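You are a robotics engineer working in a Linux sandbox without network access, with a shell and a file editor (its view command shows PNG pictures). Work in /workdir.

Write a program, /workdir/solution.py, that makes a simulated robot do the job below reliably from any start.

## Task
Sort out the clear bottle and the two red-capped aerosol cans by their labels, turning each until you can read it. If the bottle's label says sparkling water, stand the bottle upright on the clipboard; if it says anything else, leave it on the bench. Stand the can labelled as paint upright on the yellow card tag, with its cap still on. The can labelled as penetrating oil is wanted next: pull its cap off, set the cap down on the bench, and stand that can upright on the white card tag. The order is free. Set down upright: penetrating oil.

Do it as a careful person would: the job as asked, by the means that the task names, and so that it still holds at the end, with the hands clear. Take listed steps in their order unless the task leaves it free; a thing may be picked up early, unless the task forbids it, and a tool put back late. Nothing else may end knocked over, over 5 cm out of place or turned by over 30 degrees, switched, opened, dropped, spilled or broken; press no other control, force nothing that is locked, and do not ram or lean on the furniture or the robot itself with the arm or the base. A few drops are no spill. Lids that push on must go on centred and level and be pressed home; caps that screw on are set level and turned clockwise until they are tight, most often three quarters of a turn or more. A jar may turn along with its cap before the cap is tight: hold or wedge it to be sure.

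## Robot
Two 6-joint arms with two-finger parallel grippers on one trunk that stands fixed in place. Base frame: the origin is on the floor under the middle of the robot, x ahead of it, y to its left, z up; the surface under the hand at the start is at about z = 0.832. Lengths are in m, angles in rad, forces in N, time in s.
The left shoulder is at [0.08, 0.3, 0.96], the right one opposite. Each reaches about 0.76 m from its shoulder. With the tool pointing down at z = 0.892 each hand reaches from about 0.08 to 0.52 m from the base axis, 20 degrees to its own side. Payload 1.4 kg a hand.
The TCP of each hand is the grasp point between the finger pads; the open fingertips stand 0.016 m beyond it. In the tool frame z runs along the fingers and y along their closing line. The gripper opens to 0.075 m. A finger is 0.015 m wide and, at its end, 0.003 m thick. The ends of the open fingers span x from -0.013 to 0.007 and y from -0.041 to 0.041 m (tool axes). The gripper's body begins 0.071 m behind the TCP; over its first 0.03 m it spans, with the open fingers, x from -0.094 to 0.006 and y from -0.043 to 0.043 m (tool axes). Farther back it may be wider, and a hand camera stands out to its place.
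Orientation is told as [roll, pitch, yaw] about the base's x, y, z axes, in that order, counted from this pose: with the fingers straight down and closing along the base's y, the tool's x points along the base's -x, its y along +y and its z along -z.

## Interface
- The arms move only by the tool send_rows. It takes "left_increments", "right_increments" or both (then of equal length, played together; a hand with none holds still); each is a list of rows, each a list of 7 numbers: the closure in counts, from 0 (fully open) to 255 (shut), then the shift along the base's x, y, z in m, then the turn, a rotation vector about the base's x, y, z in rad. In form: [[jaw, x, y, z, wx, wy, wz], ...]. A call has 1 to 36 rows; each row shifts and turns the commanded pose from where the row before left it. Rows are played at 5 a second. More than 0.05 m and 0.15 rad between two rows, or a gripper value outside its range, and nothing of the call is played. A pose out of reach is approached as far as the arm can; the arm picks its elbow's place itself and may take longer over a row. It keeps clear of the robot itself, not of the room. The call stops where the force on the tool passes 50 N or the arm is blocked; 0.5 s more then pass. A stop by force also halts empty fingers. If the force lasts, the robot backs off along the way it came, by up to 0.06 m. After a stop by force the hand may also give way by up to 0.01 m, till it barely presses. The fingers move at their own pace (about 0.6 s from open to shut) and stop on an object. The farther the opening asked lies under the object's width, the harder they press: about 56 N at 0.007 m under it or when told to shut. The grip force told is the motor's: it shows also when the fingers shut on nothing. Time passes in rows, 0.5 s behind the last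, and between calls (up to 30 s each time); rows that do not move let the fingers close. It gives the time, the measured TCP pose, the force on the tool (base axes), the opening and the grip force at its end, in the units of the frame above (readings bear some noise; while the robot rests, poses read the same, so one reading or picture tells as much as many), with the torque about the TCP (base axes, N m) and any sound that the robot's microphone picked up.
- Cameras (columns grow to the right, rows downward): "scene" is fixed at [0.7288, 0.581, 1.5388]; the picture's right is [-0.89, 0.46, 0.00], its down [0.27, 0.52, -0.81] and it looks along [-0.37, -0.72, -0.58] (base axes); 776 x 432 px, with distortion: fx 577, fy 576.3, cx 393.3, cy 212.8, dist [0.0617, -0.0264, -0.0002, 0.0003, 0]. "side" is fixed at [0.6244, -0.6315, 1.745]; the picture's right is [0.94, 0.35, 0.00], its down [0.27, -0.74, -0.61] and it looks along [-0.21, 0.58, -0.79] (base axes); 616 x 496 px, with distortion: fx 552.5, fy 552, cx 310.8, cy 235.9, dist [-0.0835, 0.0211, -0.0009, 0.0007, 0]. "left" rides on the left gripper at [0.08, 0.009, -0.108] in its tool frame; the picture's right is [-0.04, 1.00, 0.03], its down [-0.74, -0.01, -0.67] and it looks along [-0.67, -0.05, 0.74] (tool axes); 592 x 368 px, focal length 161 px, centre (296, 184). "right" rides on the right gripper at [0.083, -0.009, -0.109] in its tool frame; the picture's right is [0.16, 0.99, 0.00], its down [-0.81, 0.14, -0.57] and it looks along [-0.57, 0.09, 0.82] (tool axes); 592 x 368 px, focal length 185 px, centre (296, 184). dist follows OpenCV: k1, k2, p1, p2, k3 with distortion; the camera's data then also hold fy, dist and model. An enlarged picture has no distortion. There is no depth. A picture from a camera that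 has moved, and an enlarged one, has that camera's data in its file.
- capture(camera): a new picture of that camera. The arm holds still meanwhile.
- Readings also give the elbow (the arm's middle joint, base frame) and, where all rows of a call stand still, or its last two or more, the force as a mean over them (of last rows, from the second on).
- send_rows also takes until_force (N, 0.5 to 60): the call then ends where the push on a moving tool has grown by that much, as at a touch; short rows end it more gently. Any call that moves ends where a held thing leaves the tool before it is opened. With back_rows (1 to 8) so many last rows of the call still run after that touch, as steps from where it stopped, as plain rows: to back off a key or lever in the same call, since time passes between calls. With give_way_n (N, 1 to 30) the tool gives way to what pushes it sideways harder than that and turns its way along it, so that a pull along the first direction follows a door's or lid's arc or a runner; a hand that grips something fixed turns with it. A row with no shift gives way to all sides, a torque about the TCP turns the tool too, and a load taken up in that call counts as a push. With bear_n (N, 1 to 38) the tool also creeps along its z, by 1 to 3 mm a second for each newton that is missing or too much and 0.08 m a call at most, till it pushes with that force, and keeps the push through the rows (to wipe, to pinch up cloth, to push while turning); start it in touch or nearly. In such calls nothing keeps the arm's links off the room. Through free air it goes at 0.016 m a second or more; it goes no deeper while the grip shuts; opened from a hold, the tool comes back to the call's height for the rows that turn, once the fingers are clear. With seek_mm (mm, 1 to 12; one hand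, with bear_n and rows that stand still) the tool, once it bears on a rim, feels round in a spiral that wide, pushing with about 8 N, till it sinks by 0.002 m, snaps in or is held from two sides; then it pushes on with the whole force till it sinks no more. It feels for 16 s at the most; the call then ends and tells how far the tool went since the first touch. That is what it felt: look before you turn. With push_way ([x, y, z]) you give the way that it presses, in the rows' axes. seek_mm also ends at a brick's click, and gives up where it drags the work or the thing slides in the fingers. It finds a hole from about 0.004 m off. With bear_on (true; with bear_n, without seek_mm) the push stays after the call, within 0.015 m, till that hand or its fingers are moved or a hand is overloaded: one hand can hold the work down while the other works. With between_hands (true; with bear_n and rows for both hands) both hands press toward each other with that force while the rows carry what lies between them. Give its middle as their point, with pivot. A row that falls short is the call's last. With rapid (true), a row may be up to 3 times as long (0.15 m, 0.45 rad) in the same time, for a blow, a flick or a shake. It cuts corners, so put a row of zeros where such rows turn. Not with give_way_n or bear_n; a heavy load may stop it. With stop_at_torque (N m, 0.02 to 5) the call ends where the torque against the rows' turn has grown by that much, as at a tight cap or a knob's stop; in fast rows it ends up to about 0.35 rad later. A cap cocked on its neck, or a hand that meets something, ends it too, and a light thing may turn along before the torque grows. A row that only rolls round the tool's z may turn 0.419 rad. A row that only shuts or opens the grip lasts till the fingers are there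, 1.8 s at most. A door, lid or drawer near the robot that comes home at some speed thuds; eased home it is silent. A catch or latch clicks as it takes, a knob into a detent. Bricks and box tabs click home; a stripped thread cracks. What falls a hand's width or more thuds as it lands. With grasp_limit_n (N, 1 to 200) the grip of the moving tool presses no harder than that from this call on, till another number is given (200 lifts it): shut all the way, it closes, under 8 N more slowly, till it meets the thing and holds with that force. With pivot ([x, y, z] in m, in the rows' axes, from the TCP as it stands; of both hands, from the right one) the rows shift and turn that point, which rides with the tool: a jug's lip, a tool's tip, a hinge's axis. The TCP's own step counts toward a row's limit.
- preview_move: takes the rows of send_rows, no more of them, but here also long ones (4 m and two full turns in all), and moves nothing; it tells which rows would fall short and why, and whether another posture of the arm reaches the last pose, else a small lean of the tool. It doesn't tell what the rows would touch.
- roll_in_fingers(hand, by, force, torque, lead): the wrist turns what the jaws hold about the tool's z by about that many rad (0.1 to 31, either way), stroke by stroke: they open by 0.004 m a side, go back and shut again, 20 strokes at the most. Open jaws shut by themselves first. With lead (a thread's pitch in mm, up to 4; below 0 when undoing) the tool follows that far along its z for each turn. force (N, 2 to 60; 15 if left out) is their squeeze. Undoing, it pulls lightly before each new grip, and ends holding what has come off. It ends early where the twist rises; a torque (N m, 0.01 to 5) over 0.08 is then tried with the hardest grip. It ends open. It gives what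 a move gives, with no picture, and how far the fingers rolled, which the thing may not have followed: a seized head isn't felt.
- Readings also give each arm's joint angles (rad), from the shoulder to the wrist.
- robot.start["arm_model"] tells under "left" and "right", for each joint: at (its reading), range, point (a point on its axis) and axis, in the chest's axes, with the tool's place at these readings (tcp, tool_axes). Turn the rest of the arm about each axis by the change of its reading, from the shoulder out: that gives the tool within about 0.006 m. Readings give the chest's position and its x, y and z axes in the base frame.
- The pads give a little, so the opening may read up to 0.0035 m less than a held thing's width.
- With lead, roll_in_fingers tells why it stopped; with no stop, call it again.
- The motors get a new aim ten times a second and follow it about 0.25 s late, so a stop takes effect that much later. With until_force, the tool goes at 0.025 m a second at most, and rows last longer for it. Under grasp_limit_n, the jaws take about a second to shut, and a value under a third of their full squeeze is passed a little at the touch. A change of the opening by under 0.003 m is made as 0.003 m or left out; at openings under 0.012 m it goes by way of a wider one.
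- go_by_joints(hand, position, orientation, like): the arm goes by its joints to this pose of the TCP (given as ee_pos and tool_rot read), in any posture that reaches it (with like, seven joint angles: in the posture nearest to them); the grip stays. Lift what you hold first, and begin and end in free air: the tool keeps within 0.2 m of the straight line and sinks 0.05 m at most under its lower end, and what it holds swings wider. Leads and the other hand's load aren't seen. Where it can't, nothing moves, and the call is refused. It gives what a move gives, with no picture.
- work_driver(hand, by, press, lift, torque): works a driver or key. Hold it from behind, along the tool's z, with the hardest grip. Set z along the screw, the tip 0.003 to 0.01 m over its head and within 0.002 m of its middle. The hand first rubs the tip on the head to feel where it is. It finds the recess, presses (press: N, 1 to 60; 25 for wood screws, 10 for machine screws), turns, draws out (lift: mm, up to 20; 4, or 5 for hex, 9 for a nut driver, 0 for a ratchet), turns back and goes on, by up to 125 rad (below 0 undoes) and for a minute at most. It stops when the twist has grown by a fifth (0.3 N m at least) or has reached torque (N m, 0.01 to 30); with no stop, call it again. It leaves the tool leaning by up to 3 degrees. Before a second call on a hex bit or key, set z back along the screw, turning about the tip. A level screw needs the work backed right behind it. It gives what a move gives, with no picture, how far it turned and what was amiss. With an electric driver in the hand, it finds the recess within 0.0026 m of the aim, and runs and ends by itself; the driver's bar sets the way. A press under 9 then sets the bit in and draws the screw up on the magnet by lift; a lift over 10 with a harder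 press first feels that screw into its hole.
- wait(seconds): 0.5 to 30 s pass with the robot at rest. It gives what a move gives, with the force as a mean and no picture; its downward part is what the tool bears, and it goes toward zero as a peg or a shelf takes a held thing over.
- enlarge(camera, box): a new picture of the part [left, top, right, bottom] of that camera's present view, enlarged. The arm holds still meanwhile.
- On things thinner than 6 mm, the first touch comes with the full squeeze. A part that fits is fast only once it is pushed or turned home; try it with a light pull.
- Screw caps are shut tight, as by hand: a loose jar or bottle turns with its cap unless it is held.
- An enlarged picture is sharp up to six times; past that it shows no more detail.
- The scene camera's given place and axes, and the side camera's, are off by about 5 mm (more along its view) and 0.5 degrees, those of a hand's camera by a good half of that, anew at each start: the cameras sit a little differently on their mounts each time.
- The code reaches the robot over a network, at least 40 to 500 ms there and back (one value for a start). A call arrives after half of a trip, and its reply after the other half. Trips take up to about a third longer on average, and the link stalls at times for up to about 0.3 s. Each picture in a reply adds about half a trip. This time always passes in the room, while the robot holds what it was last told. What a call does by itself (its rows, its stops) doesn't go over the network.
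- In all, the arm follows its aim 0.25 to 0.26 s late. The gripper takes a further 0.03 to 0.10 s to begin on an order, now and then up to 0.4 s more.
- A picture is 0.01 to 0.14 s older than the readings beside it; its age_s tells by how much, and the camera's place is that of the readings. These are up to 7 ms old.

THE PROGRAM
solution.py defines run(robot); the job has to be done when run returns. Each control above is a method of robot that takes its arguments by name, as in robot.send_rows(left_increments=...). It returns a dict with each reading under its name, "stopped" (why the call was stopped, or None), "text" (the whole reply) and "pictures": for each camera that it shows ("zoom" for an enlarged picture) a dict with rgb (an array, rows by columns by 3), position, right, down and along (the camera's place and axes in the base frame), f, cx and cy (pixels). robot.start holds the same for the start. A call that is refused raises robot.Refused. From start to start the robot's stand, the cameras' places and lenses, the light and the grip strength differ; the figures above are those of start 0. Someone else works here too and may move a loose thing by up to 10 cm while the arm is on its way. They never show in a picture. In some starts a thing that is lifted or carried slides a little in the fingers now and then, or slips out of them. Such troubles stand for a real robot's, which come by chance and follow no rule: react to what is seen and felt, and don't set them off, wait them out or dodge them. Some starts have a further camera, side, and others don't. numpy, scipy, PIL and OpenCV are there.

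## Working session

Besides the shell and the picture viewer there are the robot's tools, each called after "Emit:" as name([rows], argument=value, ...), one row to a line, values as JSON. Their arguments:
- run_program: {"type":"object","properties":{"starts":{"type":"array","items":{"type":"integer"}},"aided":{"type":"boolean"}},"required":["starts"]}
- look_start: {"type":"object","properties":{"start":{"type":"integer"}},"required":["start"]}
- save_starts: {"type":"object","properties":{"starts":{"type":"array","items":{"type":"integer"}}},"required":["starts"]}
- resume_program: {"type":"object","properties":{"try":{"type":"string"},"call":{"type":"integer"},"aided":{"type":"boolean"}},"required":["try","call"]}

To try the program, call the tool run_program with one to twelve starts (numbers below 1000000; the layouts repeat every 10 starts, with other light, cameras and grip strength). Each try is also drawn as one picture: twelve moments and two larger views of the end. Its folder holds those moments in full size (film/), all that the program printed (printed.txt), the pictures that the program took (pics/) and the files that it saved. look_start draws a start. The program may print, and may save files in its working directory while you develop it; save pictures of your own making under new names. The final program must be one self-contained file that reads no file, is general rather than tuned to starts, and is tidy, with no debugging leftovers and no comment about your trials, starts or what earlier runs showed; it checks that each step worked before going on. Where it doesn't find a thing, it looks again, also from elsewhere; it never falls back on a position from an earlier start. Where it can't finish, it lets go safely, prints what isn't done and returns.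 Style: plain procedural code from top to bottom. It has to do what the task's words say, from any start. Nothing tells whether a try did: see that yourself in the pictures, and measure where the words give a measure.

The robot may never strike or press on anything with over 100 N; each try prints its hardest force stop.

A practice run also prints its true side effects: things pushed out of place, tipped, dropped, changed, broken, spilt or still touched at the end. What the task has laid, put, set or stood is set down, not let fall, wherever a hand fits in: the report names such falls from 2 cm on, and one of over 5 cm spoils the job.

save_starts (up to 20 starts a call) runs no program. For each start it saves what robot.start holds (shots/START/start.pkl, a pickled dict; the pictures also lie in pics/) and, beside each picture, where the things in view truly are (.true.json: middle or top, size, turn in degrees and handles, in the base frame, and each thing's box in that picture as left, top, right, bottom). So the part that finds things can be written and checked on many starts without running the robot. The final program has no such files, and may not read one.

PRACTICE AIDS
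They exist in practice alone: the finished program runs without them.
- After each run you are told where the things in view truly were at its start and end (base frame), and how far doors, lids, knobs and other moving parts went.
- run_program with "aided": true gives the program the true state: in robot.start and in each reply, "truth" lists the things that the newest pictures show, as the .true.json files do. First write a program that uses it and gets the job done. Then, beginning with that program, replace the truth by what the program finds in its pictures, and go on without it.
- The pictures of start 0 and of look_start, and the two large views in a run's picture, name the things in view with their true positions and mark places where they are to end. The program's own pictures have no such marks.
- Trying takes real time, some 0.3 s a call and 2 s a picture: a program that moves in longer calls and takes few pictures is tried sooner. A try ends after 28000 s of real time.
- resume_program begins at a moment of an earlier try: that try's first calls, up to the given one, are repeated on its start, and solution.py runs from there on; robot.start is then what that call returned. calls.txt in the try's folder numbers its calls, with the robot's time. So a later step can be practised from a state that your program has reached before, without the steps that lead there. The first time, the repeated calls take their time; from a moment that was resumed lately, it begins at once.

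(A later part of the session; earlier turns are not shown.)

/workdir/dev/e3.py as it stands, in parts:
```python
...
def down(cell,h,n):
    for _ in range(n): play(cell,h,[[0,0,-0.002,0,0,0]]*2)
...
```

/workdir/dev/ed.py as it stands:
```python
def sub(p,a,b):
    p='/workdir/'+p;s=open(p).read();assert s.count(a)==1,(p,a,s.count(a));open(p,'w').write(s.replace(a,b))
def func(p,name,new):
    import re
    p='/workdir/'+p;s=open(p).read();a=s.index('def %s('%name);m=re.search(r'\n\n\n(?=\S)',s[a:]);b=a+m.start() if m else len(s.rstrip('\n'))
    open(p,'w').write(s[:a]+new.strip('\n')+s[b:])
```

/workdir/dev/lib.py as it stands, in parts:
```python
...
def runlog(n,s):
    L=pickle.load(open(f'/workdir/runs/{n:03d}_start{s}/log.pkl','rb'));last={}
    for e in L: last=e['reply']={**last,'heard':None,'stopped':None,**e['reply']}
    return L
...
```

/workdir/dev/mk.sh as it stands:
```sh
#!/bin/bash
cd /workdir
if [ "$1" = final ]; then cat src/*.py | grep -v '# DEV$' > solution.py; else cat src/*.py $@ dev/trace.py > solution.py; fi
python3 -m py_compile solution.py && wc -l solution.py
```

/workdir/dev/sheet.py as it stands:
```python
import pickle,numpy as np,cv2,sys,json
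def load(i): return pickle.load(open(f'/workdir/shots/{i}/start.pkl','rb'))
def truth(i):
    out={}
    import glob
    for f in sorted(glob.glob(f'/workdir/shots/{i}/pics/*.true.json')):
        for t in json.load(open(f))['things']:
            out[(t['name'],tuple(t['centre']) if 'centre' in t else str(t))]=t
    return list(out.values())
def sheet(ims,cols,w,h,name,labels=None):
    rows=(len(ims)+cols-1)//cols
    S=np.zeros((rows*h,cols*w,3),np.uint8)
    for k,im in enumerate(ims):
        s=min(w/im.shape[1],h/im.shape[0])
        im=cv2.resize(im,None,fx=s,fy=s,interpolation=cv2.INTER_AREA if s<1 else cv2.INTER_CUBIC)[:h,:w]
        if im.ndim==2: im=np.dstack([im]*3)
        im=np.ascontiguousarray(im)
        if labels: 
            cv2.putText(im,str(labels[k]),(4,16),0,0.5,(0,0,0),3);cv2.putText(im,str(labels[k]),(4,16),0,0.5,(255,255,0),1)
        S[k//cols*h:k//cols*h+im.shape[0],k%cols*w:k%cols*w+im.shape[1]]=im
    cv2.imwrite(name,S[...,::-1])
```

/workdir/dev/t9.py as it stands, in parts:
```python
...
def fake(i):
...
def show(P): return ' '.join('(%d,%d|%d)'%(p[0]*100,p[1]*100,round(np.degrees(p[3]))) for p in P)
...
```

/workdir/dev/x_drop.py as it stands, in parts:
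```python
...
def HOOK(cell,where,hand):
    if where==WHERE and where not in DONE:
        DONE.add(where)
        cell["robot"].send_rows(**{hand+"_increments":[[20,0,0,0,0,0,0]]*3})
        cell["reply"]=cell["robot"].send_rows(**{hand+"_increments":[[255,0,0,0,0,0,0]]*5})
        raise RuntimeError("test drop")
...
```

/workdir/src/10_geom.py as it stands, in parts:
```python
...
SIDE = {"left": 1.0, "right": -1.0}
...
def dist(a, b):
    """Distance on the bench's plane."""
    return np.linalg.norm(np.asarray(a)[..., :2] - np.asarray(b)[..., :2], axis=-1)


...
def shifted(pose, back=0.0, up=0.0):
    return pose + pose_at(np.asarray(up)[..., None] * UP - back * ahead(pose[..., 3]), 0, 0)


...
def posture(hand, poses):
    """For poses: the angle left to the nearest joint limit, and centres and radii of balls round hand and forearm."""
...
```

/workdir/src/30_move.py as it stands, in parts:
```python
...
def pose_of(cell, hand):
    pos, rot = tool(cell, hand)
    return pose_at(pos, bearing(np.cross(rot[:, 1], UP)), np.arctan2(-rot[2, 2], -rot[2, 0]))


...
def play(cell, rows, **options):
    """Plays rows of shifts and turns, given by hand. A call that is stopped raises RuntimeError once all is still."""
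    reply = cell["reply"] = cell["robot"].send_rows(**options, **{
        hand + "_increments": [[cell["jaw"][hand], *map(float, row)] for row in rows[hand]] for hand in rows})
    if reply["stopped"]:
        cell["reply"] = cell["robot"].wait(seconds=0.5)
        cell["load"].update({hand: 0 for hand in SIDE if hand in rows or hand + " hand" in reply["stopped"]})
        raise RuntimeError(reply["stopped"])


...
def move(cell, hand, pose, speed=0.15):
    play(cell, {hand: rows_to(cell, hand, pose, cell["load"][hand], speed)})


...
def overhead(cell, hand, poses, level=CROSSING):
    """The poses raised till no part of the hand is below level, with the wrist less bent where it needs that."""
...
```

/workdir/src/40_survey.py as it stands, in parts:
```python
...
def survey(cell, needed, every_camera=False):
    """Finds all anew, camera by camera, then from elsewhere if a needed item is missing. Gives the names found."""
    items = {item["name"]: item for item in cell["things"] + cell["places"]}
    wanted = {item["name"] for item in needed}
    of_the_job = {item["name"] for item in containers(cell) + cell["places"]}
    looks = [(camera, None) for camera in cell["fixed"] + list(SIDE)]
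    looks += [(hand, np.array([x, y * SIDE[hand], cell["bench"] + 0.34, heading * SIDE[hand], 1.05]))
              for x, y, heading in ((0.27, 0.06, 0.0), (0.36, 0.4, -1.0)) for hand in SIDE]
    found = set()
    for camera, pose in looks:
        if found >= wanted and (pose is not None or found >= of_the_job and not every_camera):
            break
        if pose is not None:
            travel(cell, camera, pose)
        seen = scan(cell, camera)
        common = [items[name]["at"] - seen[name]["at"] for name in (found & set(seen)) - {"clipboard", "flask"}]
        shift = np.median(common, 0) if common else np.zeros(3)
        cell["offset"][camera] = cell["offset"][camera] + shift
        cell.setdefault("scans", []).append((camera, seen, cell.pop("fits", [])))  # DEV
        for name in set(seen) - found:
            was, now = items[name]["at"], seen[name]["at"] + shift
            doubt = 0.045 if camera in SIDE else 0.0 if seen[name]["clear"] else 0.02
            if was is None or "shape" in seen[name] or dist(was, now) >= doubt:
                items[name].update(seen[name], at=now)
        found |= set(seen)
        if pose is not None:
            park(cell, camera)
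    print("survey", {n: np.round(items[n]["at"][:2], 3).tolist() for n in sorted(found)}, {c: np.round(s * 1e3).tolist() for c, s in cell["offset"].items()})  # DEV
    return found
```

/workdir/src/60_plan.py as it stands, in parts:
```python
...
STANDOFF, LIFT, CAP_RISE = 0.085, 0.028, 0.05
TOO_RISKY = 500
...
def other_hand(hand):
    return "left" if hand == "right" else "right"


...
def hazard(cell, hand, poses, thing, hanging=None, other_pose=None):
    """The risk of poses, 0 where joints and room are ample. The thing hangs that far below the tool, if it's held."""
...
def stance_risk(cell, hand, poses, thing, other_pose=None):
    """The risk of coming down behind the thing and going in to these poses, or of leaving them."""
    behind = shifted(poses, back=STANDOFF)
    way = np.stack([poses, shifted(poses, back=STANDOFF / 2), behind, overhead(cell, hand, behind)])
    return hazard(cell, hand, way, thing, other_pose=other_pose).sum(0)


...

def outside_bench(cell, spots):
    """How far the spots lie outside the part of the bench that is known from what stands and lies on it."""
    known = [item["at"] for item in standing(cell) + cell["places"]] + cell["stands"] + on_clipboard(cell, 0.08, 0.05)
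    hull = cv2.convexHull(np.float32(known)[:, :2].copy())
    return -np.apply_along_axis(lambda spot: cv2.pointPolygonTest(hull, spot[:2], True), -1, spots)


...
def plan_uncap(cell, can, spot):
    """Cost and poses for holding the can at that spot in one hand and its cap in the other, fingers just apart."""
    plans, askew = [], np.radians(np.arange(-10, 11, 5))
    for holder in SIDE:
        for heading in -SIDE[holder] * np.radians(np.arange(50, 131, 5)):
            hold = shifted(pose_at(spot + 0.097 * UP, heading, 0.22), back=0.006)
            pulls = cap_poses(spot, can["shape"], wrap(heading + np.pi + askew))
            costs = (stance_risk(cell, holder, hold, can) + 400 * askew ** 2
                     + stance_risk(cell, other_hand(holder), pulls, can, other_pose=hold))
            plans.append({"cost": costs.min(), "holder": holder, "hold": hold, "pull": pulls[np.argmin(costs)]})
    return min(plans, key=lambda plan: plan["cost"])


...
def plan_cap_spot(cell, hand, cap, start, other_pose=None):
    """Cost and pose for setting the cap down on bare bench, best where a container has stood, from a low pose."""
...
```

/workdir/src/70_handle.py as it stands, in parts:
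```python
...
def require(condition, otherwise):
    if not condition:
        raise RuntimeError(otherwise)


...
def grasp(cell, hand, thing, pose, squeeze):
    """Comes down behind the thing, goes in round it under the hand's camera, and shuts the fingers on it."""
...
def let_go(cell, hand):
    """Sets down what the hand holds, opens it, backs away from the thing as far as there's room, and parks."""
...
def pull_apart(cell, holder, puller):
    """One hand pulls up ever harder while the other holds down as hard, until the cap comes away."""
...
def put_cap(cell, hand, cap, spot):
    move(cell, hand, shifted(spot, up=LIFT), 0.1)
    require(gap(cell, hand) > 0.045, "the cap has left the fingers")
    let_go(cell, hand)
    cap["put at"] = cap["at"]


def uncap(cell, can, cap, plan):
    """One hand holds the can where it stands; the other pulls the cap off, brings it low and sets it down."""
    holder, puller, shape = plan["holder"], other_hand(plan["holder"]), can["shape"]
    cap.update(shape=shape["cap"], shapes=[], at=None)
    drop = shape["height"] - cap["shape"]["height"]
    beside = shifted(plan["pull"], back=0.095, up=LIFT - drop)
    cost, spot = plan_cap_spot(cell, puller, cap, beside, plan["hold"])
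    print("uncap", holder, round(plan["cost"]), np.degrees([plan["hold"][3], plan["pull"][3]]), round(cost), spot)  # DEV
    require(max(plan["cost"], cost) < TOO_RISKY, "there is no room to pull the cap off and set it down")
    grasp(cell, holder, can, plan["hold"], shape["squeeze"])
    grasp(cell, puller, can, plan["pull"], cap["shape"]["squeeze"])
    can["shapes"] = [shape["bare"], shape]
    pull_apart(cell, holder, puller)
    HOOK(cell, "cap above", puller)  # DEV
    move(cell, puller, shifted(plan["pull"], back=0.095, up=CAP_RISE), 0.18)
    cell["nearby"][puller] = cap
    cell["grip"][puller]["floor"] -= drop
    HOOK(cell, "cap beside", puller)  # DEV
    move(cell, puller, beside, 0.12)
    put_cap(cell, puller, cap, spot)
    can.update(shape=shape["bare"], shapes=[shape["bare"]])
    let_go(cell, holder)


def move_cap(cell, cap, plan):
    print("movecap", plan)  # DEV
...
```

View /workdir/runs/015_start68/film.png

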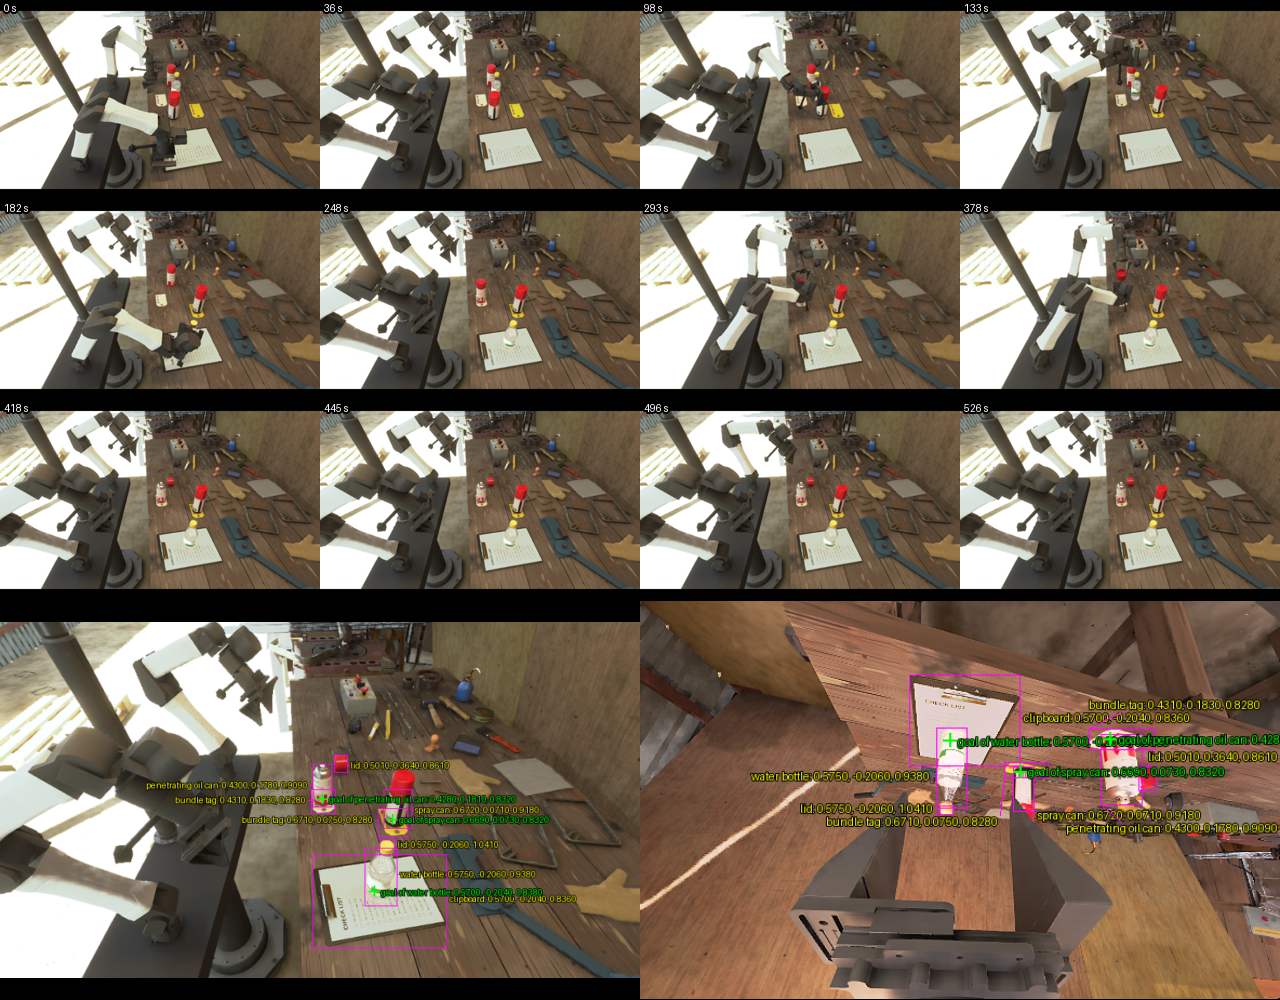

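```bash
cd /workdir/dev && python3 - <<'E'
from lib import *
L=runlog(15,68)
for e in L:
    if e['n'] in (306,307,308): print(e['n'],np.round(np.array(e['args'].get('left_increments'))[:,1:]*1e3).tolist());print(e['reply']['text'][:1500]);print()
E
cd /workdir; grep -c SHORT runs/01*/trace.txt; grep -h SHORT runs/01*/trace.txt | cut -c1-150 | head -40
```

```text
306 [[-1.0, 0.0, 5.0, 0.0, 6.0, 0.0], [-2.0, 0.0, 11.0, 0.0, 13.0, 0.0], [-1.0, 0.0, 5.0, 0.0, 6.0, 0.0]]
clock: 376.8
left_ee_pos: [0.4318, 0.1696, 1.0574]
left_tool_rot: [-0.056, -0.642, -1.36]
left_contact_force: [-8.5, 0.2, -6.2]
left_ft_torque: [0.05, -0.08, 0.01]
left_finger_gap: 0.0646
left_gripper_force: 26.4
left_joint angles: [0.176, 0.387, 0.0, 1.082, 1.457, 0.958, -1.133]
left_elbow: [0.1778, 0.2791, 1.2041]
right_ee_pos: [0.4285, 0.1684, 0.926]
right_tool_rot: [0.326, -1.396, 1.421]
right_contact_force: [-3.0, -2.3, 6.4]
right_ft_torque: [-0.01, -0.11, -0.15]
right_finger_gap: 0.0654
right_gripper_force: 55.4
right_joint angles: [0.667, 0.829, 0.0, 1.461, -0.377, 0.511, -0.246]
right_elbow: [0.229, -0.1668, 1.138]
left joints allow a turn about the tool's z of: [0.873, -3.316]
chest position: [-0.0, -0.0001, 0.9599]
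chest axes: [[1.0, 0.0, 0.0001], [0.0, 1.0, 0.0], [-0.0001, 0.0, 1.0]]

307 [[-3.0, 16.0, -1.0, 3.0, 6.0, 0.0], [-6.0, 32.0, -2.0, 5.0, 11.0, 1.0], [-6.0, 32.0, -2.0, 5.0, 11.0, 1.0], [-3.0, 16.0, -1.0, 3.0, 6.0, 0.0]]
clock: 377.8
left_ee_pos: [0.428, 0.2077, 1.0518]
left_tool_rot: [-0.079, -0.632, -1.346]
left_contact_force: [4.3, 0.1, 2.2]
left_ft_torque: [0.06, -0.05, 0.06]
left_finger_gap: 0.0646
left_gripper_force: 26.2
left_joint angles: [0.079, 0.389, 0.0, 1.096, 1.532, 0.946, -1.255]
left_elbow: [0.1799, 0.2909, 1.2041]
left hand out of reach, approached as far as the arm can: row 2 (row 2: joint 4 at its end (1 is at the shoulder); short by 0.009 m and 0.0 rad)
right_ee_pos: [0.4285, 0.1684, 0.926]
right_tool_rot: [0.326, -1.396, 1.423]
right_contact_force: [-3.1, -2.5, 5.8]
right_ft_torque: [-0.08, -0.17, 0.07]
right_finger_gap: 0.0654
right_gripper_force: 55.2
right_joint angles: [0.667, 0.829, 0.0, 1.461, -0.377, 0.511, -0.246]
right_elbow: [0.229, -0.1668, 1.138]
left joints allow a turn about the tool's z of: [0.698, -0.175]
chest position: [-0.0, -0.0002, 0.9599]
chest axes: [[1.0, 0.0, 0.0001], [0.0, 1.0, 0.0001], [-0.0001, -0.0001, 1.0]]

308 [[-1.0, 4.0, -11.0, 1.0, 1.0, 0.0], [-2.0, 8.0, -22.0, 1.0, 2.0, 0.0], [-2.0, 8.0, -22.0, 1.0, 2.0, 0.0], [-2.0, 8.0, -22.0, 1.0, 2.0, 0.0], [-2.0, 8.0, -22.0, 1.0, 2.0, 0.0], [-2.0, 8.0, -22.0, 1.0, 2.0, 0.0], [-2.0, 8.0, -22.0, 1.0, 2.0, 0.0], [-1.0, 4.0, -11.0, 1.0, 1.0, 0.0]]
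clock: 380.7
left_ee_pos: [0.4137, 0.2589, 0.9183]
left_tool_rot: [-0.058, -0.681, -1.358]
left_contact_force: [-0.4, 0.0, 2.6]
left_ft_torque: [-0.1, 0.06, 0.08]
left_finger_gap: 0.0642
left_gripper_force: 26.5
left_joint angles: [-0.086, 0.319, 0.0, 1.738, 1.054, 0.888, -1.452]
left_elbow: [0.1618, 0.309, 1.211]
right_ee_pos: [0.4285, 0.1684, 0.9259]
right_tool_rot: [0.325, -1.396, 1.423]
right_contact_force: [-2.7, -3.1, 7.6]
right_ft_torque: [-0.06, -0.07, -0.16]
right_finger_gap: 0.0654
right_gripper_force: 55.2
right_joint angles: [0.667, 0.831, 0.0, 1.461, -0.377, 0.511, -0.246]
right_elbow: [0.229, -0.1668, 1.138]
left joints allow a turn about the tool's z of: [0.524, -3.665]
chest position: [-0.0, -0.0002, 0.9599]
chest axes: [[1.0, 0.0, 0.0001], [0.0, 1.0, 0.0001], [-0.0001, -0.0001, 1.0]]

runs/010_start50/trace.txt:1
runs/010_start52/trace.txt:1
runs/010_start53/trace.txt:2
runs/010_start55/trace.txt:0
runs/010_start56/trace.txt:1
runs/010_start57/trace.txt:0
runs/011_start58/trace.txt:1
runs/011_start59/trace.txt:1
runs/011_start62/trace.txt:3
runs/013_start58/trace.txt:23
runs/013_start61/trace.txt:1
runs/013_start65/trace.txt:0
runs/014_start58/trace.txt:11
runs/014_start60/trace.txt:5
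runs/014_start64/trace.txt:22
runs/014_start65/trace.txt:2
runs/015_start63/trace.txt:3
runs/015_start66/trace.txt:1
runs/015_start67/trace.txt:0
runs/015_start68/trace.txt:1
  #102 t170 l d0,0,210 p584,-50,291.1 r-61,21.4,0.5 L0.0 F4,-2,2 g74.8 travel<park   SHORT
  #138 t239 r d0,0,0 p657,20,118.7 r40,16.2,-0.0 L0.3 F0,1,-0 g75.0 set_jaws<let_go   SHORT
  #99 t112 r d0,0,0 p558,-296,114.2 r40,14.7,-0.2 L0.3 F0,1,0 g74.9 set_jaws<let_go   SHORT
  #149 t165 r d0,0,0 p674,-33,120.7 r20,15.7,-0.2 L0.3 F-1,-0,0 g74.9 set_jaws<let_go   SHORT
  #221 t337 r d0,0,0 p412,127,109.4 r40,15.2,0.3 L0.3 F1,-1,0 g75.0 set_jaws<let_go   SHORT
  #154 t186 l d0,0,233 p519,-157,315.3 r-40,18.9,-1.1 L0.0 F-3,3,-0 g74.9 travel<park   SHORT
  #272 t299 l d0,0,78 p385,234,243.2 r-80,40.8,-0.4 L0.0 F-3,-2,-3 g75.0 travel<park   SHORT
  #88 t102 r d0,0,0 p526,-255,111.7 r41,14.8,0.8 L0.3 F-0,-0,1 g74.6 set_jaws<let_go   SHORT
  #146 t163 r d0,0,0 p656,23,118.4 r41,16.7,0.6 L0.3 F-0,-0,-0 g75.0 set_jaws<let_go   SHORT
  #251 t269 l d0,0,57 p380,255,245.1 r-75,40.2,-1.1 L0.0 F-0,-2,-1 g75.0 travel<park   SHORT
  #155 t195 l d0,0,236 p515,-156,320.1 r-41,18.8,-0.6 L0.0 F-5,5,-4 g74.9 travel<park   SHORT
  #298 t348 l d118,129,47 p334,375,324.5 r-36,36.3,-0.3 L0.0 F-1,-2,-3 g74.9 travel<survey   SHORT
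  #304 t354 r d117,-131,48 p334,-372,326.0 r37,36.2,0.4 L0.0 F0,2,0 g74.9 travel<survey   SHORT
  #341 t381 l d119,134,47 p336,376,324.1 r-36,36.3,-0.6 L0.0 F-0,-3,-4 g74.9 travel<survey   SHORT
  #347 t387 r d116,-131,48 p336,-374,326.2 r37,36.3,0.4 L0.0 F0,2,-2 g74.9 travel<survey   SHORT
  #386 t416 l d118,132,49 p336,372,327.0 r-36,36.3,-0.2 L0.0 F-2,-3,-3 g74.9 travel<survey   SHORT
  #392 t422 r d118,-134,46 p332,-373,326.3 r36,36.3,0.6 L0.0 F-1,4,-4 g74.9 travel<survey   SHORT
  #430 t450 l d118,130,47 p335,372,326.8 r-37,36.4,-0.5 L0.0 F-1,-3,-3 g74.9 travel<survey   SHORT
  #436 t456 r d116,-131,47 p334,-372,325.0 r37,35.7,0.4 L0.0 F-0,3,-0 g74.9 travel<survey   SHORT
  #473 t485 l d118,133,47 p332,371,326.7 r-36,37.0,-0.3 L0.0 F-2,-3,-4 g74.9 travel<survey   SHORT
  #479 t491 r d118,-132,48 p336,-372,326.5 r37,35.9,0.4 L0.0 F-1,2,-3 g74.9 travel<survey   SHORT
  #518 t520 l d116,131,47 p334,372,326.6 r-37,35.9,-0.4 L0.0 F0,-3,-2 g74.9 travel<survey   SHORT
  #524 t525 r d117,-131,48 p336,-373,326.2 r37,36.4,0.3 L0.0 F2,-1,1 g74.9 travel<survey   SHORT
  #561 t553 l d118,133,46 p336,374,326.0 r-37,35.9,-0.1 L0.0 F-1,-5,-5 g74.9 travel<survey   SHORT
  #567 t559 r d118,-129,47 p336,-373,327.4 r36,36.4,0.1 L0.0 F-1,3,-4 g74.9 travel<survey   SHORT
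  #604 t587 l d119,131,49 p336,374,325.3 r-37,36.0,-0.3 L0.0 F0,-3,-4 g74.9 travel<survey   SHORT
  #610 t593 r d118,-132,49 p331,-371,326.2 r36,36.6,0.5 L0.0 F-1,3,-4 g74.9 travel<survey   SHORT
  #648 t622 l d119,132,47 p336,371,327.3 r-37,36.1,-0.9 L0.0 F0,-1,-1 g74.9 travel<survey   SHORT
  #654 t628 r d118,-131,47 p331,-371,326.2 r36,36.5,0.3 L0.0 F-1,3,-4 g74.9 travel<survey   SHORT
  #692 t656 l d115,130,46 p334,372,325.5 r-36,36.2,-0.8 L0.0 F-1,-6,-6 g74.9 travel<survey   SHORT
  #698 t661 r d116,-132,47 p331,-370,326.5 r36,36.6,0.5 L0.0 F-1,4,-6 g74.9 travel<survey   SHORT
  #735 t690 l d116,129,49 p338,374,326.4 r-37,36.0,-0.1 L0.0 F-2,-5,-6 g74.9 travel<survey   SHORT
  #741 t695 r d120,-130,48 p336,-373,328.0 r37,36.0,0.4 L0.0 F-1,3,-3 g74.9 travel<survey   SHORT
  #310 t406 l d8,80,-3 p381,140,201.8 r-95,46.4,0.4 L0.0 F-0,-2,-0 g58.0 uncap<open_oil_can   SHORT
  #146 t186 l d0,0,233 p514,-160,321.5 r-41,18.1,-0.9 L0.0 F-4,4,-2 g74.5 travel<park   SHORT
  #284 t338 l d116,131,48 p332,371,325.5 r-36,36.4,-0.9 L0.0 F-1,-3,-6 g74.9 travel<survey   SHORT
  #290 t344 r d118,-128,47 p338,-373,327.1 r37,36.0,0.5 L0.0 F-1,4,-4 g74.9 travel<survey   SHORT
  #371 t424 l d116,132,47 p332,372,325.5 r-36,36.8,-0.6 L0.0 F-0,-3,-4 g74.9 travel<survey   SHORT
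  #377 t430 r d118,-130,48 p334,-372,327.5 r37,36.2,0.2 L0.0 F-0,2,-0 g74.9 travel<survey   SHORT
  #460 t509 l d118,131,49 p331,370,326.5 r-36,36.4,-0.8 L0.0 F-1,-3,-3 g74.9 travel<survey   SHORT
```

```bash
cd /workdir/dev && cat lib.py && cat t11.py && python3 - <<'E'
from lib import *
import glob,re,collections
C=collections.Counter()
for d in sorted(glob.glob('../runs/01[0-5]_start*')):
    n,s=re.findall(r'(\d+)_start(\d+)',d)[0]
    try: L=runlog(int(n),int(s))
    except Exception as ex: continue
    for e in L:
        if e['name']=='send_rows':
            for line in e['reply']['text'].splitlines():
                if 'short' in line or 'reach' in line: C[('<'.join([x for x in e['stack'] if x not in('play','move')][:2]),re.sub(r'\d+\.\d+|row \d+|left|right','#',line)[:200])]+=1
for k,v in C.most_common(): print(v,k)
E
```

```text
import glob,pickle,sys
from sheet import *
for f in sorted(glob.glob('/workdir/src/*.py')): exec(compile(open(f).read(),f,'exec'))
np.set_printoptions(precision=1,suppress=True,linewidth=200)
def runlog(n,s):
    L=pickle.load(open(f'/workdir/runs/{n:03d}_start{s}/log.pkl','rb'));last={}
    for e in L: last=e['reply']={**last,'heard':None,'stopped':None,**e['reply']}
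    return L
def foot(s,name):
    t=[t for t in truth(s%10)+truth(s%10+10) if t['name']==name][0];return np.r_[t['centre'][:2],t['foot_top_z'][0]]
SH={'penetrating oil can':SHORT_CAN,'spray can':TALL_CAN,'water bottle':BOTTLE}
def tpose(r,h): return np.array(r[h+'_ee_pos']),Rotation.from_euler('xyz',r[h+'_tool_rot']).as_matrix()@FINGERS_DOWN
def drawfit(pic,shape,f,px=0.0006,hw=0.06):
    v=facing(pic,f['foot']+f['axis']*shape['height']/2,hw,0.14,px);im=np.clip(v['rgb'],0,255).astype(np.uint8).copy()
    R=turned(np.cross(UP,f['axis']));P,_=outline(shape,(pic['position']-f['foot'])@R)
    for u in project(v,f['foot']+P@R.T): cv2.circle(im,tuple(np.int32(u*16)),14,(0,255,0),-1,cv2.LINE_AA,4)
    return im
def joints(hand,pos,rot):
    along = rot[..., 2]
    wrist = pos - TCP_OFFSET * rot[..., 0] - HAND_LENGTH * along
    az=bearing(wrist - mount(hand));out = ahead(az)
    across = np.cross(UP, out)
    sideways = np.sum(along * across, -1)
    link = unit(along - sideways[..., None] * across)
    knuckle = wrist - WRIST_LINK * link
    shoulder = mount(hand) + SHOULDER_OUT * out
    far, high = np.sum((knuckle - shoulder) * out, -1), knuckle[..., 2] - SHOULDER_Z
    span = np.hypot(far, high)
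    bend = np.arccos(np.clip((span ** 2 - UPPER_ARM ** 2 - FOREARM ** 2) / (2 * UPPER_ARM * FOREARM), -1, 1))
    lean = np.arctan2(far, high) - np.arctan2(FOREARM * np.sin(bend), UPPER_ARM + FOREARM * np.cos(bend))
    nod = wrap(np.arctan2(np.sum(link * out, -1), link[..., 2]) - lean - bend - KINK)
    crown = np.cross(link, across)
    roll = np.arctan2(np.sum(crown * rot[..., 1], -1),-np.sum(crown * rot[..., 0], -1))
    return np.array([az,lean,bend+KINK,nod,np.arcsin(sideways),roll])
import functools,os
@functools.lru_cache(None)
def picfiles(n,s): return sorted([f for f in glob.glob(f'/workdir/runs/{n:03d}_start{s}/pics/*.png') if not os.path.basename(f).startswith('000_')],key=lambda f:int(os.path.basename(f).split('_')[0]))
def getpic(n,s,e): return dict(e['cam'],rgb=cv2.imread(picfiles(n,s)[e['pic']-1])[...,::-1].copy())
from t9 import *
rng=np.random.default_rng(0)
for i in range(10):
    cell=fake(i);jobs=list(zip(cell['things'],cell['places']))
    for t,p in jobs:t['at']=p['at']
    can=jobs[2][0];u=plan_uncap(cell,can,can['at']);P=other_hand(u['holder'])
    cap=dict(name='cap',at=None,shape=SHORT_CAN['cap']);cell['things'].append(cap)
    c,spot=plan_cap_spot(cell,P,cap,shifted(u['pull'],back=.095,up=LIFT-.13),u['hold'])
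    ok=[]
    for k in range(40):
        cap['at']=can['at']+rng.uniform(.068,.16)*ahead(u['pull'][3]+np.pi+rng.normal()*.7)
        if clearance(cap['at'][None],.033,standing(cell,cap))>0 and cap['at'][0]>can['at'][0]-.06: ok.append(plan_cap_move(cell,cap)['cost']<TOO_RISKY)
    print(i,round(u['cost']),u['holder'],show([u['hold'],u['pull']]),round(c),'recover %.2f'%np.mean(ok))
58 ('travel<survey', '# hand out of reach, approached as far as the arm can: # (#: joint 4 at its end (1 is at the shoulder); short by # m and # rad)')
9 ('set_jaws<let_go', "# hand out of reach, approached as far as the arm can: # (#: the arm can't take that pose from this posture; short by # m and # rad)")
6 ('travel<park', '# hand out of reach, approached as far as the arm can: # (#: the arm is stretched; short by # m and # rad)')
3 ('uncap<open_oil_can', '# hand out of reach, approached as far as the arm can: # (#: joint 4 at its end (1 is at the shoulder); short by # m and # rad)')
2 ('travel<park', '# hand out of reach, approached as far as the arm can: # (#: joint 4 at its end (1 is at the shoulder); short by # m and # rad)')
1 ('bear<set_down', '# hand out of reach, approached as far as the arm can: # (#: the arm is stretched; short by # m and # rad)')
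```

```bash
cd /workdir/dev && cat t9.py && python3 - <<'E'
from lib import *
import glob,re,collections
np.set_printoptions(precision=3)
for d in sorted(glob.glob('../runs/01[0-5]_start*')):
    n,s=re.findall(r'(\d+)_start(\d+)',d)[0]
    try: L=runlog(int(n),int(s))
    except Exception as ex: continue
    for k,e in enumerate(L):
        if e['name']=='send_rows' and 'survey' not in e['stack']:
            for line in e['reply']['text'].splitlines():
                if 'short' in line or 'reach' in line:
                    h=line.split()[0]
                    print(n,s,e['n'],'<'.join([x for x in e['stack'] if x not in('play','move')][:2]),line[line.find(': row'):],len(e['args'].get(h+'_increments',[])),e['reply'][h+'_joint angles'])
E
```

```text
from lib import *
import time
def fake(i):
    T=truth(i)+truth(i+10);b=foot(i,'spray can')[2]
    th=[dict(name=n,at=np.r_[foot(i,n)[:2],b],shape=SH[n]) for n in('water bottle','spray can','penetrating oil can')]
    th+=[dict(name='flask',at=np.r_[t['centre'][:2],b],shape=FLASK) for t in T if t['name']=='vacuum flask'][:1]
    tags=sorted(t['centre'] for t in T if t['name']=='bundle tag');c=[t for t in T if t['name']=='clipboard'][0]
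    pl=[dict(SHEET,name='clipboard',at=np.r_[c['centre'][:2],b],turn=np.radians(c['yaw'])+(np.pi/2 if c['size'][1]>c['size'][0] else 0)),dict(TAG,turn=np.pi/2,name='y',at=np.r_[tags[-1][:2],b]),dict(TAG,turn=np.pi/2,name='w',at=np.r_[tags[0][:2],b])]
    reply={}
    for h in SIDE:
        p=np.array([0.24,0.27*SIDE[h],b+.29,-.25*SIDE[h],.9]);reply[h+'_ee_pos']=p[:3];reply[h+'_tool_rot']=Rotation.from_matrix(axes_of(p)@FINGERS_DOWN.T).as_euler('xyz')
    return dict(things=th,places=pl,bench=b,reply=reply,offset={h:np.zeros(3) for h in SIDE},trim={h:np.eye(3) for h in SIDE},robot=__import__('types').SimpleNamespace(start={h+'_ee_pos':[.396,SIDE[h]*.3,b] for h in SIDE}),stands=[t['at'] for t in th[:3]])
def show(P): return ' '.join('(%d,%d|%d)'%(p[0]*100,p[1]*100,round(np.degrees(p[3]))) for p in P)
if __name__=='__main__':
  for i in map(int,sys.argv[1:]):
    cell=fake(i);jobs=list(zip(cell['things'],cell['places']));print('L',i)
    for _ in range(6):
        todo=[j for j in jobs if dist(j[0]['at'],j[1]['at'])>.01]
        if not todo: break
        t0=time.time();p=plan_order(cell,todo)
        print('  ',round(p['cost']),round(p['total']),p['thing']['name'][:5],p['hand'],show([p['path'][0]]+legs_of(p['path'])[::-3][::-1]),'%.0fs'%(time.time()-t0))
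        p['thing']['at']=np.r_[p['path'][-1][:2],cell['bench']]
    u=plan_uncap(cell,jobs[2][0],jobs[2][0]['at']);print('   uncap',round(u['cost']),u['holder'],show([u['hold'],u['pull']]))
010 50 102 travel<park : row 7 (row 7: the arm is stretched; short by 0.01 m and 0.0 rad) 8 [0.466, 0.927, 0.0, 0.309, 0.775, 1.028, -0.25]
010 52 138 set_jaws<let_go : row 1 (row 1: the arm can't take that pose from this posture; short by 0.0 m and 0.07 rad) 4 [0.433, 0.881, 0.0, 1.192, -0.274, 1.309, -0.079]
010 53 99 set_jaws<let_go : row 1 (row 1: the arm can't take that pose from this posture; short by 0.0 m and 0.07 rad) 4 [-0.264, 0.431, 0.0, 2.051, -0.597, 0.627, -0.255]
010 53 149 set_jaws<let_go : row 1 (row 1: the arm can't take that pose from this posture; short by 0.0 m and 0.052 rad) 4 [0.407, 0.841, 0.0, 1.271, -0.288, 1.614, 0.038]
010 56 221 set_jaws<let_go : row 1 (row 1: the arm can't take that pose from this posture; short by 0.0 m and 0.07 rad) 4 [0.958, 0.428, 0.0, 1.976, -0.59, 1.827, 0.087]
011 58 154 travel<park : row 9 (row 9: the arm is stretched; short by 0.012 m and 0.0 rad) 9 [0.805, 0.915, 0.0, 0.283, 0.703, 1.669, 0.054]
011 59 272 travel<park : row 2 (row 2: joint 4 at its end (1 is at the shoulder); short by 0.007 m and 0.017 rad) 4 [-0.096, 0.157, 0.0, 1.372, 1.522, 0.716, -1.442]
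011 62 88 set_jaws<let_go : row 1 (row 1: the arm can't take that pose from this posture; short by 0.0 m and 0.07 rad) 4 [-0.138, 0.302, 0.0, 2.183, -0.618, 0.745, -0.225]
011 62 146 set_jaws<let_go : row 1 (row 1: the arm can't take that pose from this posture; short by 0.0 m and 0.052 rad) 4 [0.431, 0.918, 0.0, 1.115, -0.225, 1.295, -0.072]
011 62 251 travel<park : row 2 (row 2: joint 4 at its end (1 is at the shoulder); short by 0.011 m and 0.035 rad) 4 [-0.171, 0.127, 0.0, 1.403, 1.527, 0.703, -1.433]
013 58 155 travel<park : row 9 (row 9: the arm is stretched; short by 0.005 m and 0.0 rad) 9 [0.806, 0.862, 0.0, 0.368, 0.668, 1.658, 0.04]
013 61 310 uncap<open_oil_can : row 5 (row 5: joint 4 at its end (1 is at the shoulder); short by 0.016 m and 0.0 rad) 6 [0.305, 0.305, 0.0, 1.192, 1.524, 0.962, -1.293]
014 58 146 travel<park : row 9 (row 9: the arm is stretched; short by 0.006 m and 0.0 rad) 9 [0.81, 0.881, 0.0, 0.335, 0.672, 1.653, 0.044]
014 60 97 travel<park : row 8 (row 8: the arm is stretched; short by 0.005 m and 0.0 rad) 9 [0.503, 0.913, 0.0, 0.281, 0.766, 1.131, -0.197]
014 64 206 bear<set_down : row 2 (row 2: the arm is stretched; short by 0.008 m and 0.017 rad) 7 [0.798, 1.356, 0.0, 0.339, 0.133, 1.337, -0.063]
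014 64 211 travel<park : row 8 (row 8: the arm is stretched; short by 0.011 m and 0.0 rad) 8 [0.768, 0.929, 0.0, 0.297, 0.506, 1.34, -0.052]
015 63 94 set_jaws<let_go : row 1 (row 1: the arm can't take that pose from this posture; short by 0.0 m and 0.07 rad) 4 [-0.279, 0.419, 0.0, 2.044, -0.529, 0.618, -0.304]
015 63 146 set_jaws<let_go : row 1 (row 1: the arm can't take that pose from this posture; short by 0.0 m and 0.07 rad) 4 [0.408, 0.817, 0.0, 1.358, -0.368, 1.609, 0.031]
015 63 323 uncap<open_oil_can : row 3 (row 3: joint 4 at its end (1 is at the shoulder); short by 0.022 m and 0.017 rad) 4 [0.141, 0.51, 0.0, 1.038, 1.529, 0.77, -1.351]
015 66 284 set_jaws<let_go : row 1 (row 1: the arm can't take that pose from this posture; short by 0.0 m and 0.07 rad) 4 [0.323, 0.358, 0.0, 2.021, -0.45, 2.379, 0.318]
015 68 307 uncap<open_oil_can : row 2 (row 2: joint 4 at its end (1 is at the shoulder); short by 0.009 m and 0.0 rad) 4 [0.079, 0.389, 0.0, 1.096, 1.532, 0.946, -1.255]
```

```bash
cd /workdir/dev && cat ed.py && python3 - <<'E'
from t9 import *
np.set_printoptions(precision=2)
for i in range(10):
    cell=fake(i);jobs=list(zip(cell['things'],cell['places']))
    for t,p in jobs:t['at']=p['at']
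    can=jobs[2][0];u=plan_uncap(cell,can,can['at']);P=other_hand(u['holder']);p=u['pull']
    out=[posture(P,p)[0],posture(P,shifted(p,up=.05))[0]]
    for eh,ed in((0,0),(0,.15),(.15,0),(.25,0),(.25,.1)):
        q=shifted(p,back=.095,up=.05);q[3]*=1-eh;q[4]-=ed
        out.append(posture(P,np.linspace(shifted(p,up=.05),q,5)[1:])[0].min())
    print(i,P,show([p]),np.array(out))
b=cell['bench']
for x,y,z,h,d in((0.27,0.06,.34,0,1.05),(0.36,.4,.34,-1,1.05),(0.36,.4,.32,-.8,.85),(0.38,.36,.3,-.8,.85),(0.4,.34,.3,-.8,.8),(0.4,.3,.3,-.9,.75),(0.36,.33,.3,-.8,.8),(0.24,.27,.29,-.25,.9)):
    print(x,y,z,h,d,posture('left',np.array([x,y,b+z,h,d]))[0])
E
```

```text
def sub(p,a,b):
    p='/workdir/'+p;s=open(p).read();assert s.count(a)==1,(p,a,s.count(a));open(p,'w').write(s.replace(a,b))
def func(p,name,new):
    import re
    p='/workdir/'+p;s=open(p).read();a=s.index('def %s('%name);m=re.search(r'\n\n\n(?=\S)',s[a:]);b=a+m.start() if m else len(s.rstrip('\n'))
    open(p,'w').write(s[:a]+new.strip('\n')+s[b:])
0 right (40,2|105) [ 0.38  0.13 -0.05  0.    0.21  0.27  0.3 ]
1 left (37,7|-90) [0.62 0.42 0.18 0.2  0.42 0.47 0.49]
2 left (41,14|-80) [0.56 0.36 0.11 0.12 0.34 0.4  0.42]
3 left (44,9|-90) [0.48 0.27 0.05 0.06 0.3  0.35 0.37]
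4 left (42,12|-80) [0.65 0.45 0.22 0.26 0.45 0.5  0.52]
5 left (36,13|-85) [0.59 0.39 0.1  0.07 0.32 0.42 0.44]
6 left (41,13|-85) [0.5  0.29 0.03 0.02 0.28 0.34 0.36]
7 left (38,7|-90) [0.6  0.4  0.16 0.18 0.41 0.45 0.47]
8 left (42,19|-75) [0.57 0.37 0.1  0.09 0.32 0.4  0.42]
9 left (41,11|-90) [0.52 0.32 0.05 0.03 0.33 0.37 0.39]
0.27 0.06 0.34 0 1.05 -0.3375377808035511
0.36 0.4 0.34 -1 1.05 -0.7405675251343367
0.36 0.4 0.32 -0.8 0.85 -0.2721384833593439
0.38 0.36 0.3 -0.8 0.85 -0.0223490700110498
0.4 0.34 0.3 -0.8 0.8 0.08556115836109579
0.4 0.3 0.3 -0.9 0.75 0.14565661910241157
0.36 0.33 0.3 -0.8 0.8 0.07849957185966239
0.24 0.27 0.29 -0.25 0.9 0.21036479341719683
```

```bash
cd /workdir/dev && python3 - <<'E'
from t9 import *
np.set_printoptions(precision=2)
cell=fake(0);b=cell['bench']
for x,y,z,h,d in((0.3,0.06,.3,-.1,.8),(0.32,0.06,.3,0,.8),(0.32,0.06,.3,0,.7),(0.3,0.04,.3,-.2,.8),(0.38,.38,.3,-.7,.7),(0.4,.38,.3,-.7,.7),(0.4,.38,.29,-.75,.65),(0.42,.38,.29,-.8,.7)):
    p=np.array([x,y,b+z,h,d]);o=overhead(cell,'left',p)
    print(x,y,z,h,d,'%.2f'%posture('left',p)[0],o-p,'%.2f'%posture('left',np.linspace([.24,.27,b+.29,-.25,.9],p,8))[0].min(),hazard(cell,'left',p,None))
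E
```

```text
0.3 0.06 0.3 -0.1 0.8 0.26 [0. 0. 0. 0. 0.] 0.18 0.40012503827151125
0.32 0.06 0.3 0 0.8 0.21 [0. 0. 0. 0. 0.] 0.18 0.858264995324184
0.32 0.06 0.3 0 0.7 0.33 [0. 0. 0. 0. 0.] 0.18 0.01690260757449939
0.3 0.04 0.3 -0.2 0.8 0.30 [0. 0. 0. 0. 0.] 0.18 0.09689966485630362
0.38 0.38 0.3 -0.7 0.7 0.09 [ 0.    0.    0.    0.   -0.15] 0.09 3.4971778528432984
0.4 0.38 0.3 -0.7 0.7 0.12 [ 0.    0.    0.    0.   -0.15] 0.12 2.831873320534157
0.4 0.38 0.29 -0.75 0.65 0.14 [ 0.   0.   0.   0.  -0.1] 0.14 2.491025180971058
0.42 0.38 0.29 -0.8 0.7 0.05 [ 0.    0.    0.    0.   -0.15] 0.05 504.4656653369802
```

```bash
cd /workdir/dev && python3 - <<'E'
from ed import *
sub('src/40_survey.py','''    looks += [(hand, np.array([x, y * SIDE[hand], cell["bench"] + 0.34, heading * SIDE[hand], 1.05]))
              for x, y, heading in ((0.27, 0.06, 0.0), (0.36, 0.4, -1.0)) for hand in SIDE]''','''    looks += [(hand, np.array([x, y * SIDE[hand], cell["bench"] + 0.3, heading * SIDE[hand], dip]))
              for x, y, heading, dip in ((0.3, 0.06, -0.1, 0.8), (0.38, 0.38, -0.7, 0.55)) for hand in SIDE]''')
sub('src/60_plan.py','''def outside_bench(cell, spots):''','''def cap_way(pulls, shape):
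    """From poses for pulling a cap: those above the nozzle, past the can with the wrist eased, and low beside it."""
    past = shifted(pulls, back=0.095, up=CAP_RISE) * [1, 1, 1, 0.78, 1]
    beside = shifted(past, up=LIFT - CAP_RISE - shape["height"] + shape["cap"]["height"])
    return np.stack([shifted(pulls, up=CAP_RISE), past, beside])


def outside_bench(cell, spots):''')
sub('src/60_plan.py','''                     + stance_risk(cell, other_hand(holder), pulls, can, other_pose=hold))''','''                     + stance_risk(cell, other_hand(holder), pulls, can, other_pose=hold)
                     + hazard(cell, other_hand(holder), cap_way(pulls, can["shape"]), can, other_pose=hold).sum(0))''')
func('src/70_handle.py','uncap','''
def uncap(cell, can, cap, plan):
    """One hand holds the can where it stands; the other pulls the cap off, brings it low and sets it down."""
    holder, puller, shape = plan["holder"], other_hand(plan["holder"]), can["shape"]
    cap.update(shape=shape["cap"], shapes=[], at=None)
    _, past, beside = cap_way(plan["pull"], shape)
    cost, spot = plan_cap_spot(cell, puller, cap, beside, plan["hold"])
    print("uncap", holder, round(plan["cost"]), np.degrees([plan["hold"][3], plan["pull"][3]]), round(cost), spot)  # DEV
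    require(max(plan["cost"], cost) < TOO_RISKY, "there is no room to pull the cap off and set it down")
    grasp(cell, holder, can, plan["hold"], shape["squeeze"])
    grasp(cell, puller, can, plan["pull"], cap["shape"]["squeeze"])
    can["shapes"] = [shape["bare"], shape]
    pull_apart(cell, holder, puller)
    HOOK(cell, "cap above", puller)  # DEV
    for ease in (1.0, 0.8, 0.6):
        if dist(pose_of(cell, puller), can["at"]) < 0.088:
            move(cell, puller, past * [1, 1, 1, ease, 1], 0.18)
    cell["nearby"][puller] = cap
    cell["grip"][puller]["floor"] -= shape["height"] - cap["shape"]["height"]
    HOOK(cell, "cap beside", puller)  # DEV
    move(cell, puller, beside, 0.12)
    put_cap(cell, puller, cap, spot)
    can.update(shape=shape["bare"], shapes=[shape["bare"]])
    let_go(cell, holder)
''')
E
sed -i "s/shifted(u\['pull'\],back=.095,up=LIFT-.13)/cap_way(u['pull'],SHORT_CAN)[2]/" t11.py
sed -i "s/round(c),'recover/round(c),show([spot]),'recover/" t11.py
time python3 t11.py; cd ..; dev/mk.sh
```

```text
0 10 right (40,3|85) (40,4|-95) 3 (51,18|-70) recover 1.00
1 7 right (37,5|90) (37,7|-90) 4 (47,26|-40) recover 1.00
2 9 right (41,12|100) (41,14|-80) 5 (49,33|-10) recover 1.00
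3 8 right (44,7|90) (44,9|-90) 3 (50,25|-40) recover 0.91
4 9 right (42,10|100) (42,12|-80) 5 (51,32|-20) recover 1.00
5 8 right (36,11|95) (36,13|-85) 4 (45,30|-30) recover 0.84
6 9 right (41,11|95) (41,13|-85) 4 (47,29|-30) recover 0.94
7 8 right (38,5|90) (38,7|-90) 4 (50,24|-40) recover 0.89
8 10 right (43,17|105) (42,19|-75) 6 (49,36|0) recover 0.92
9 8 right (41,9|90) (41,11|-90) 4 (46,28|-20) recover 0.94
1394 solution.py
real	0m30.478s
user	0m30.648s
sys	0m0.028s
```

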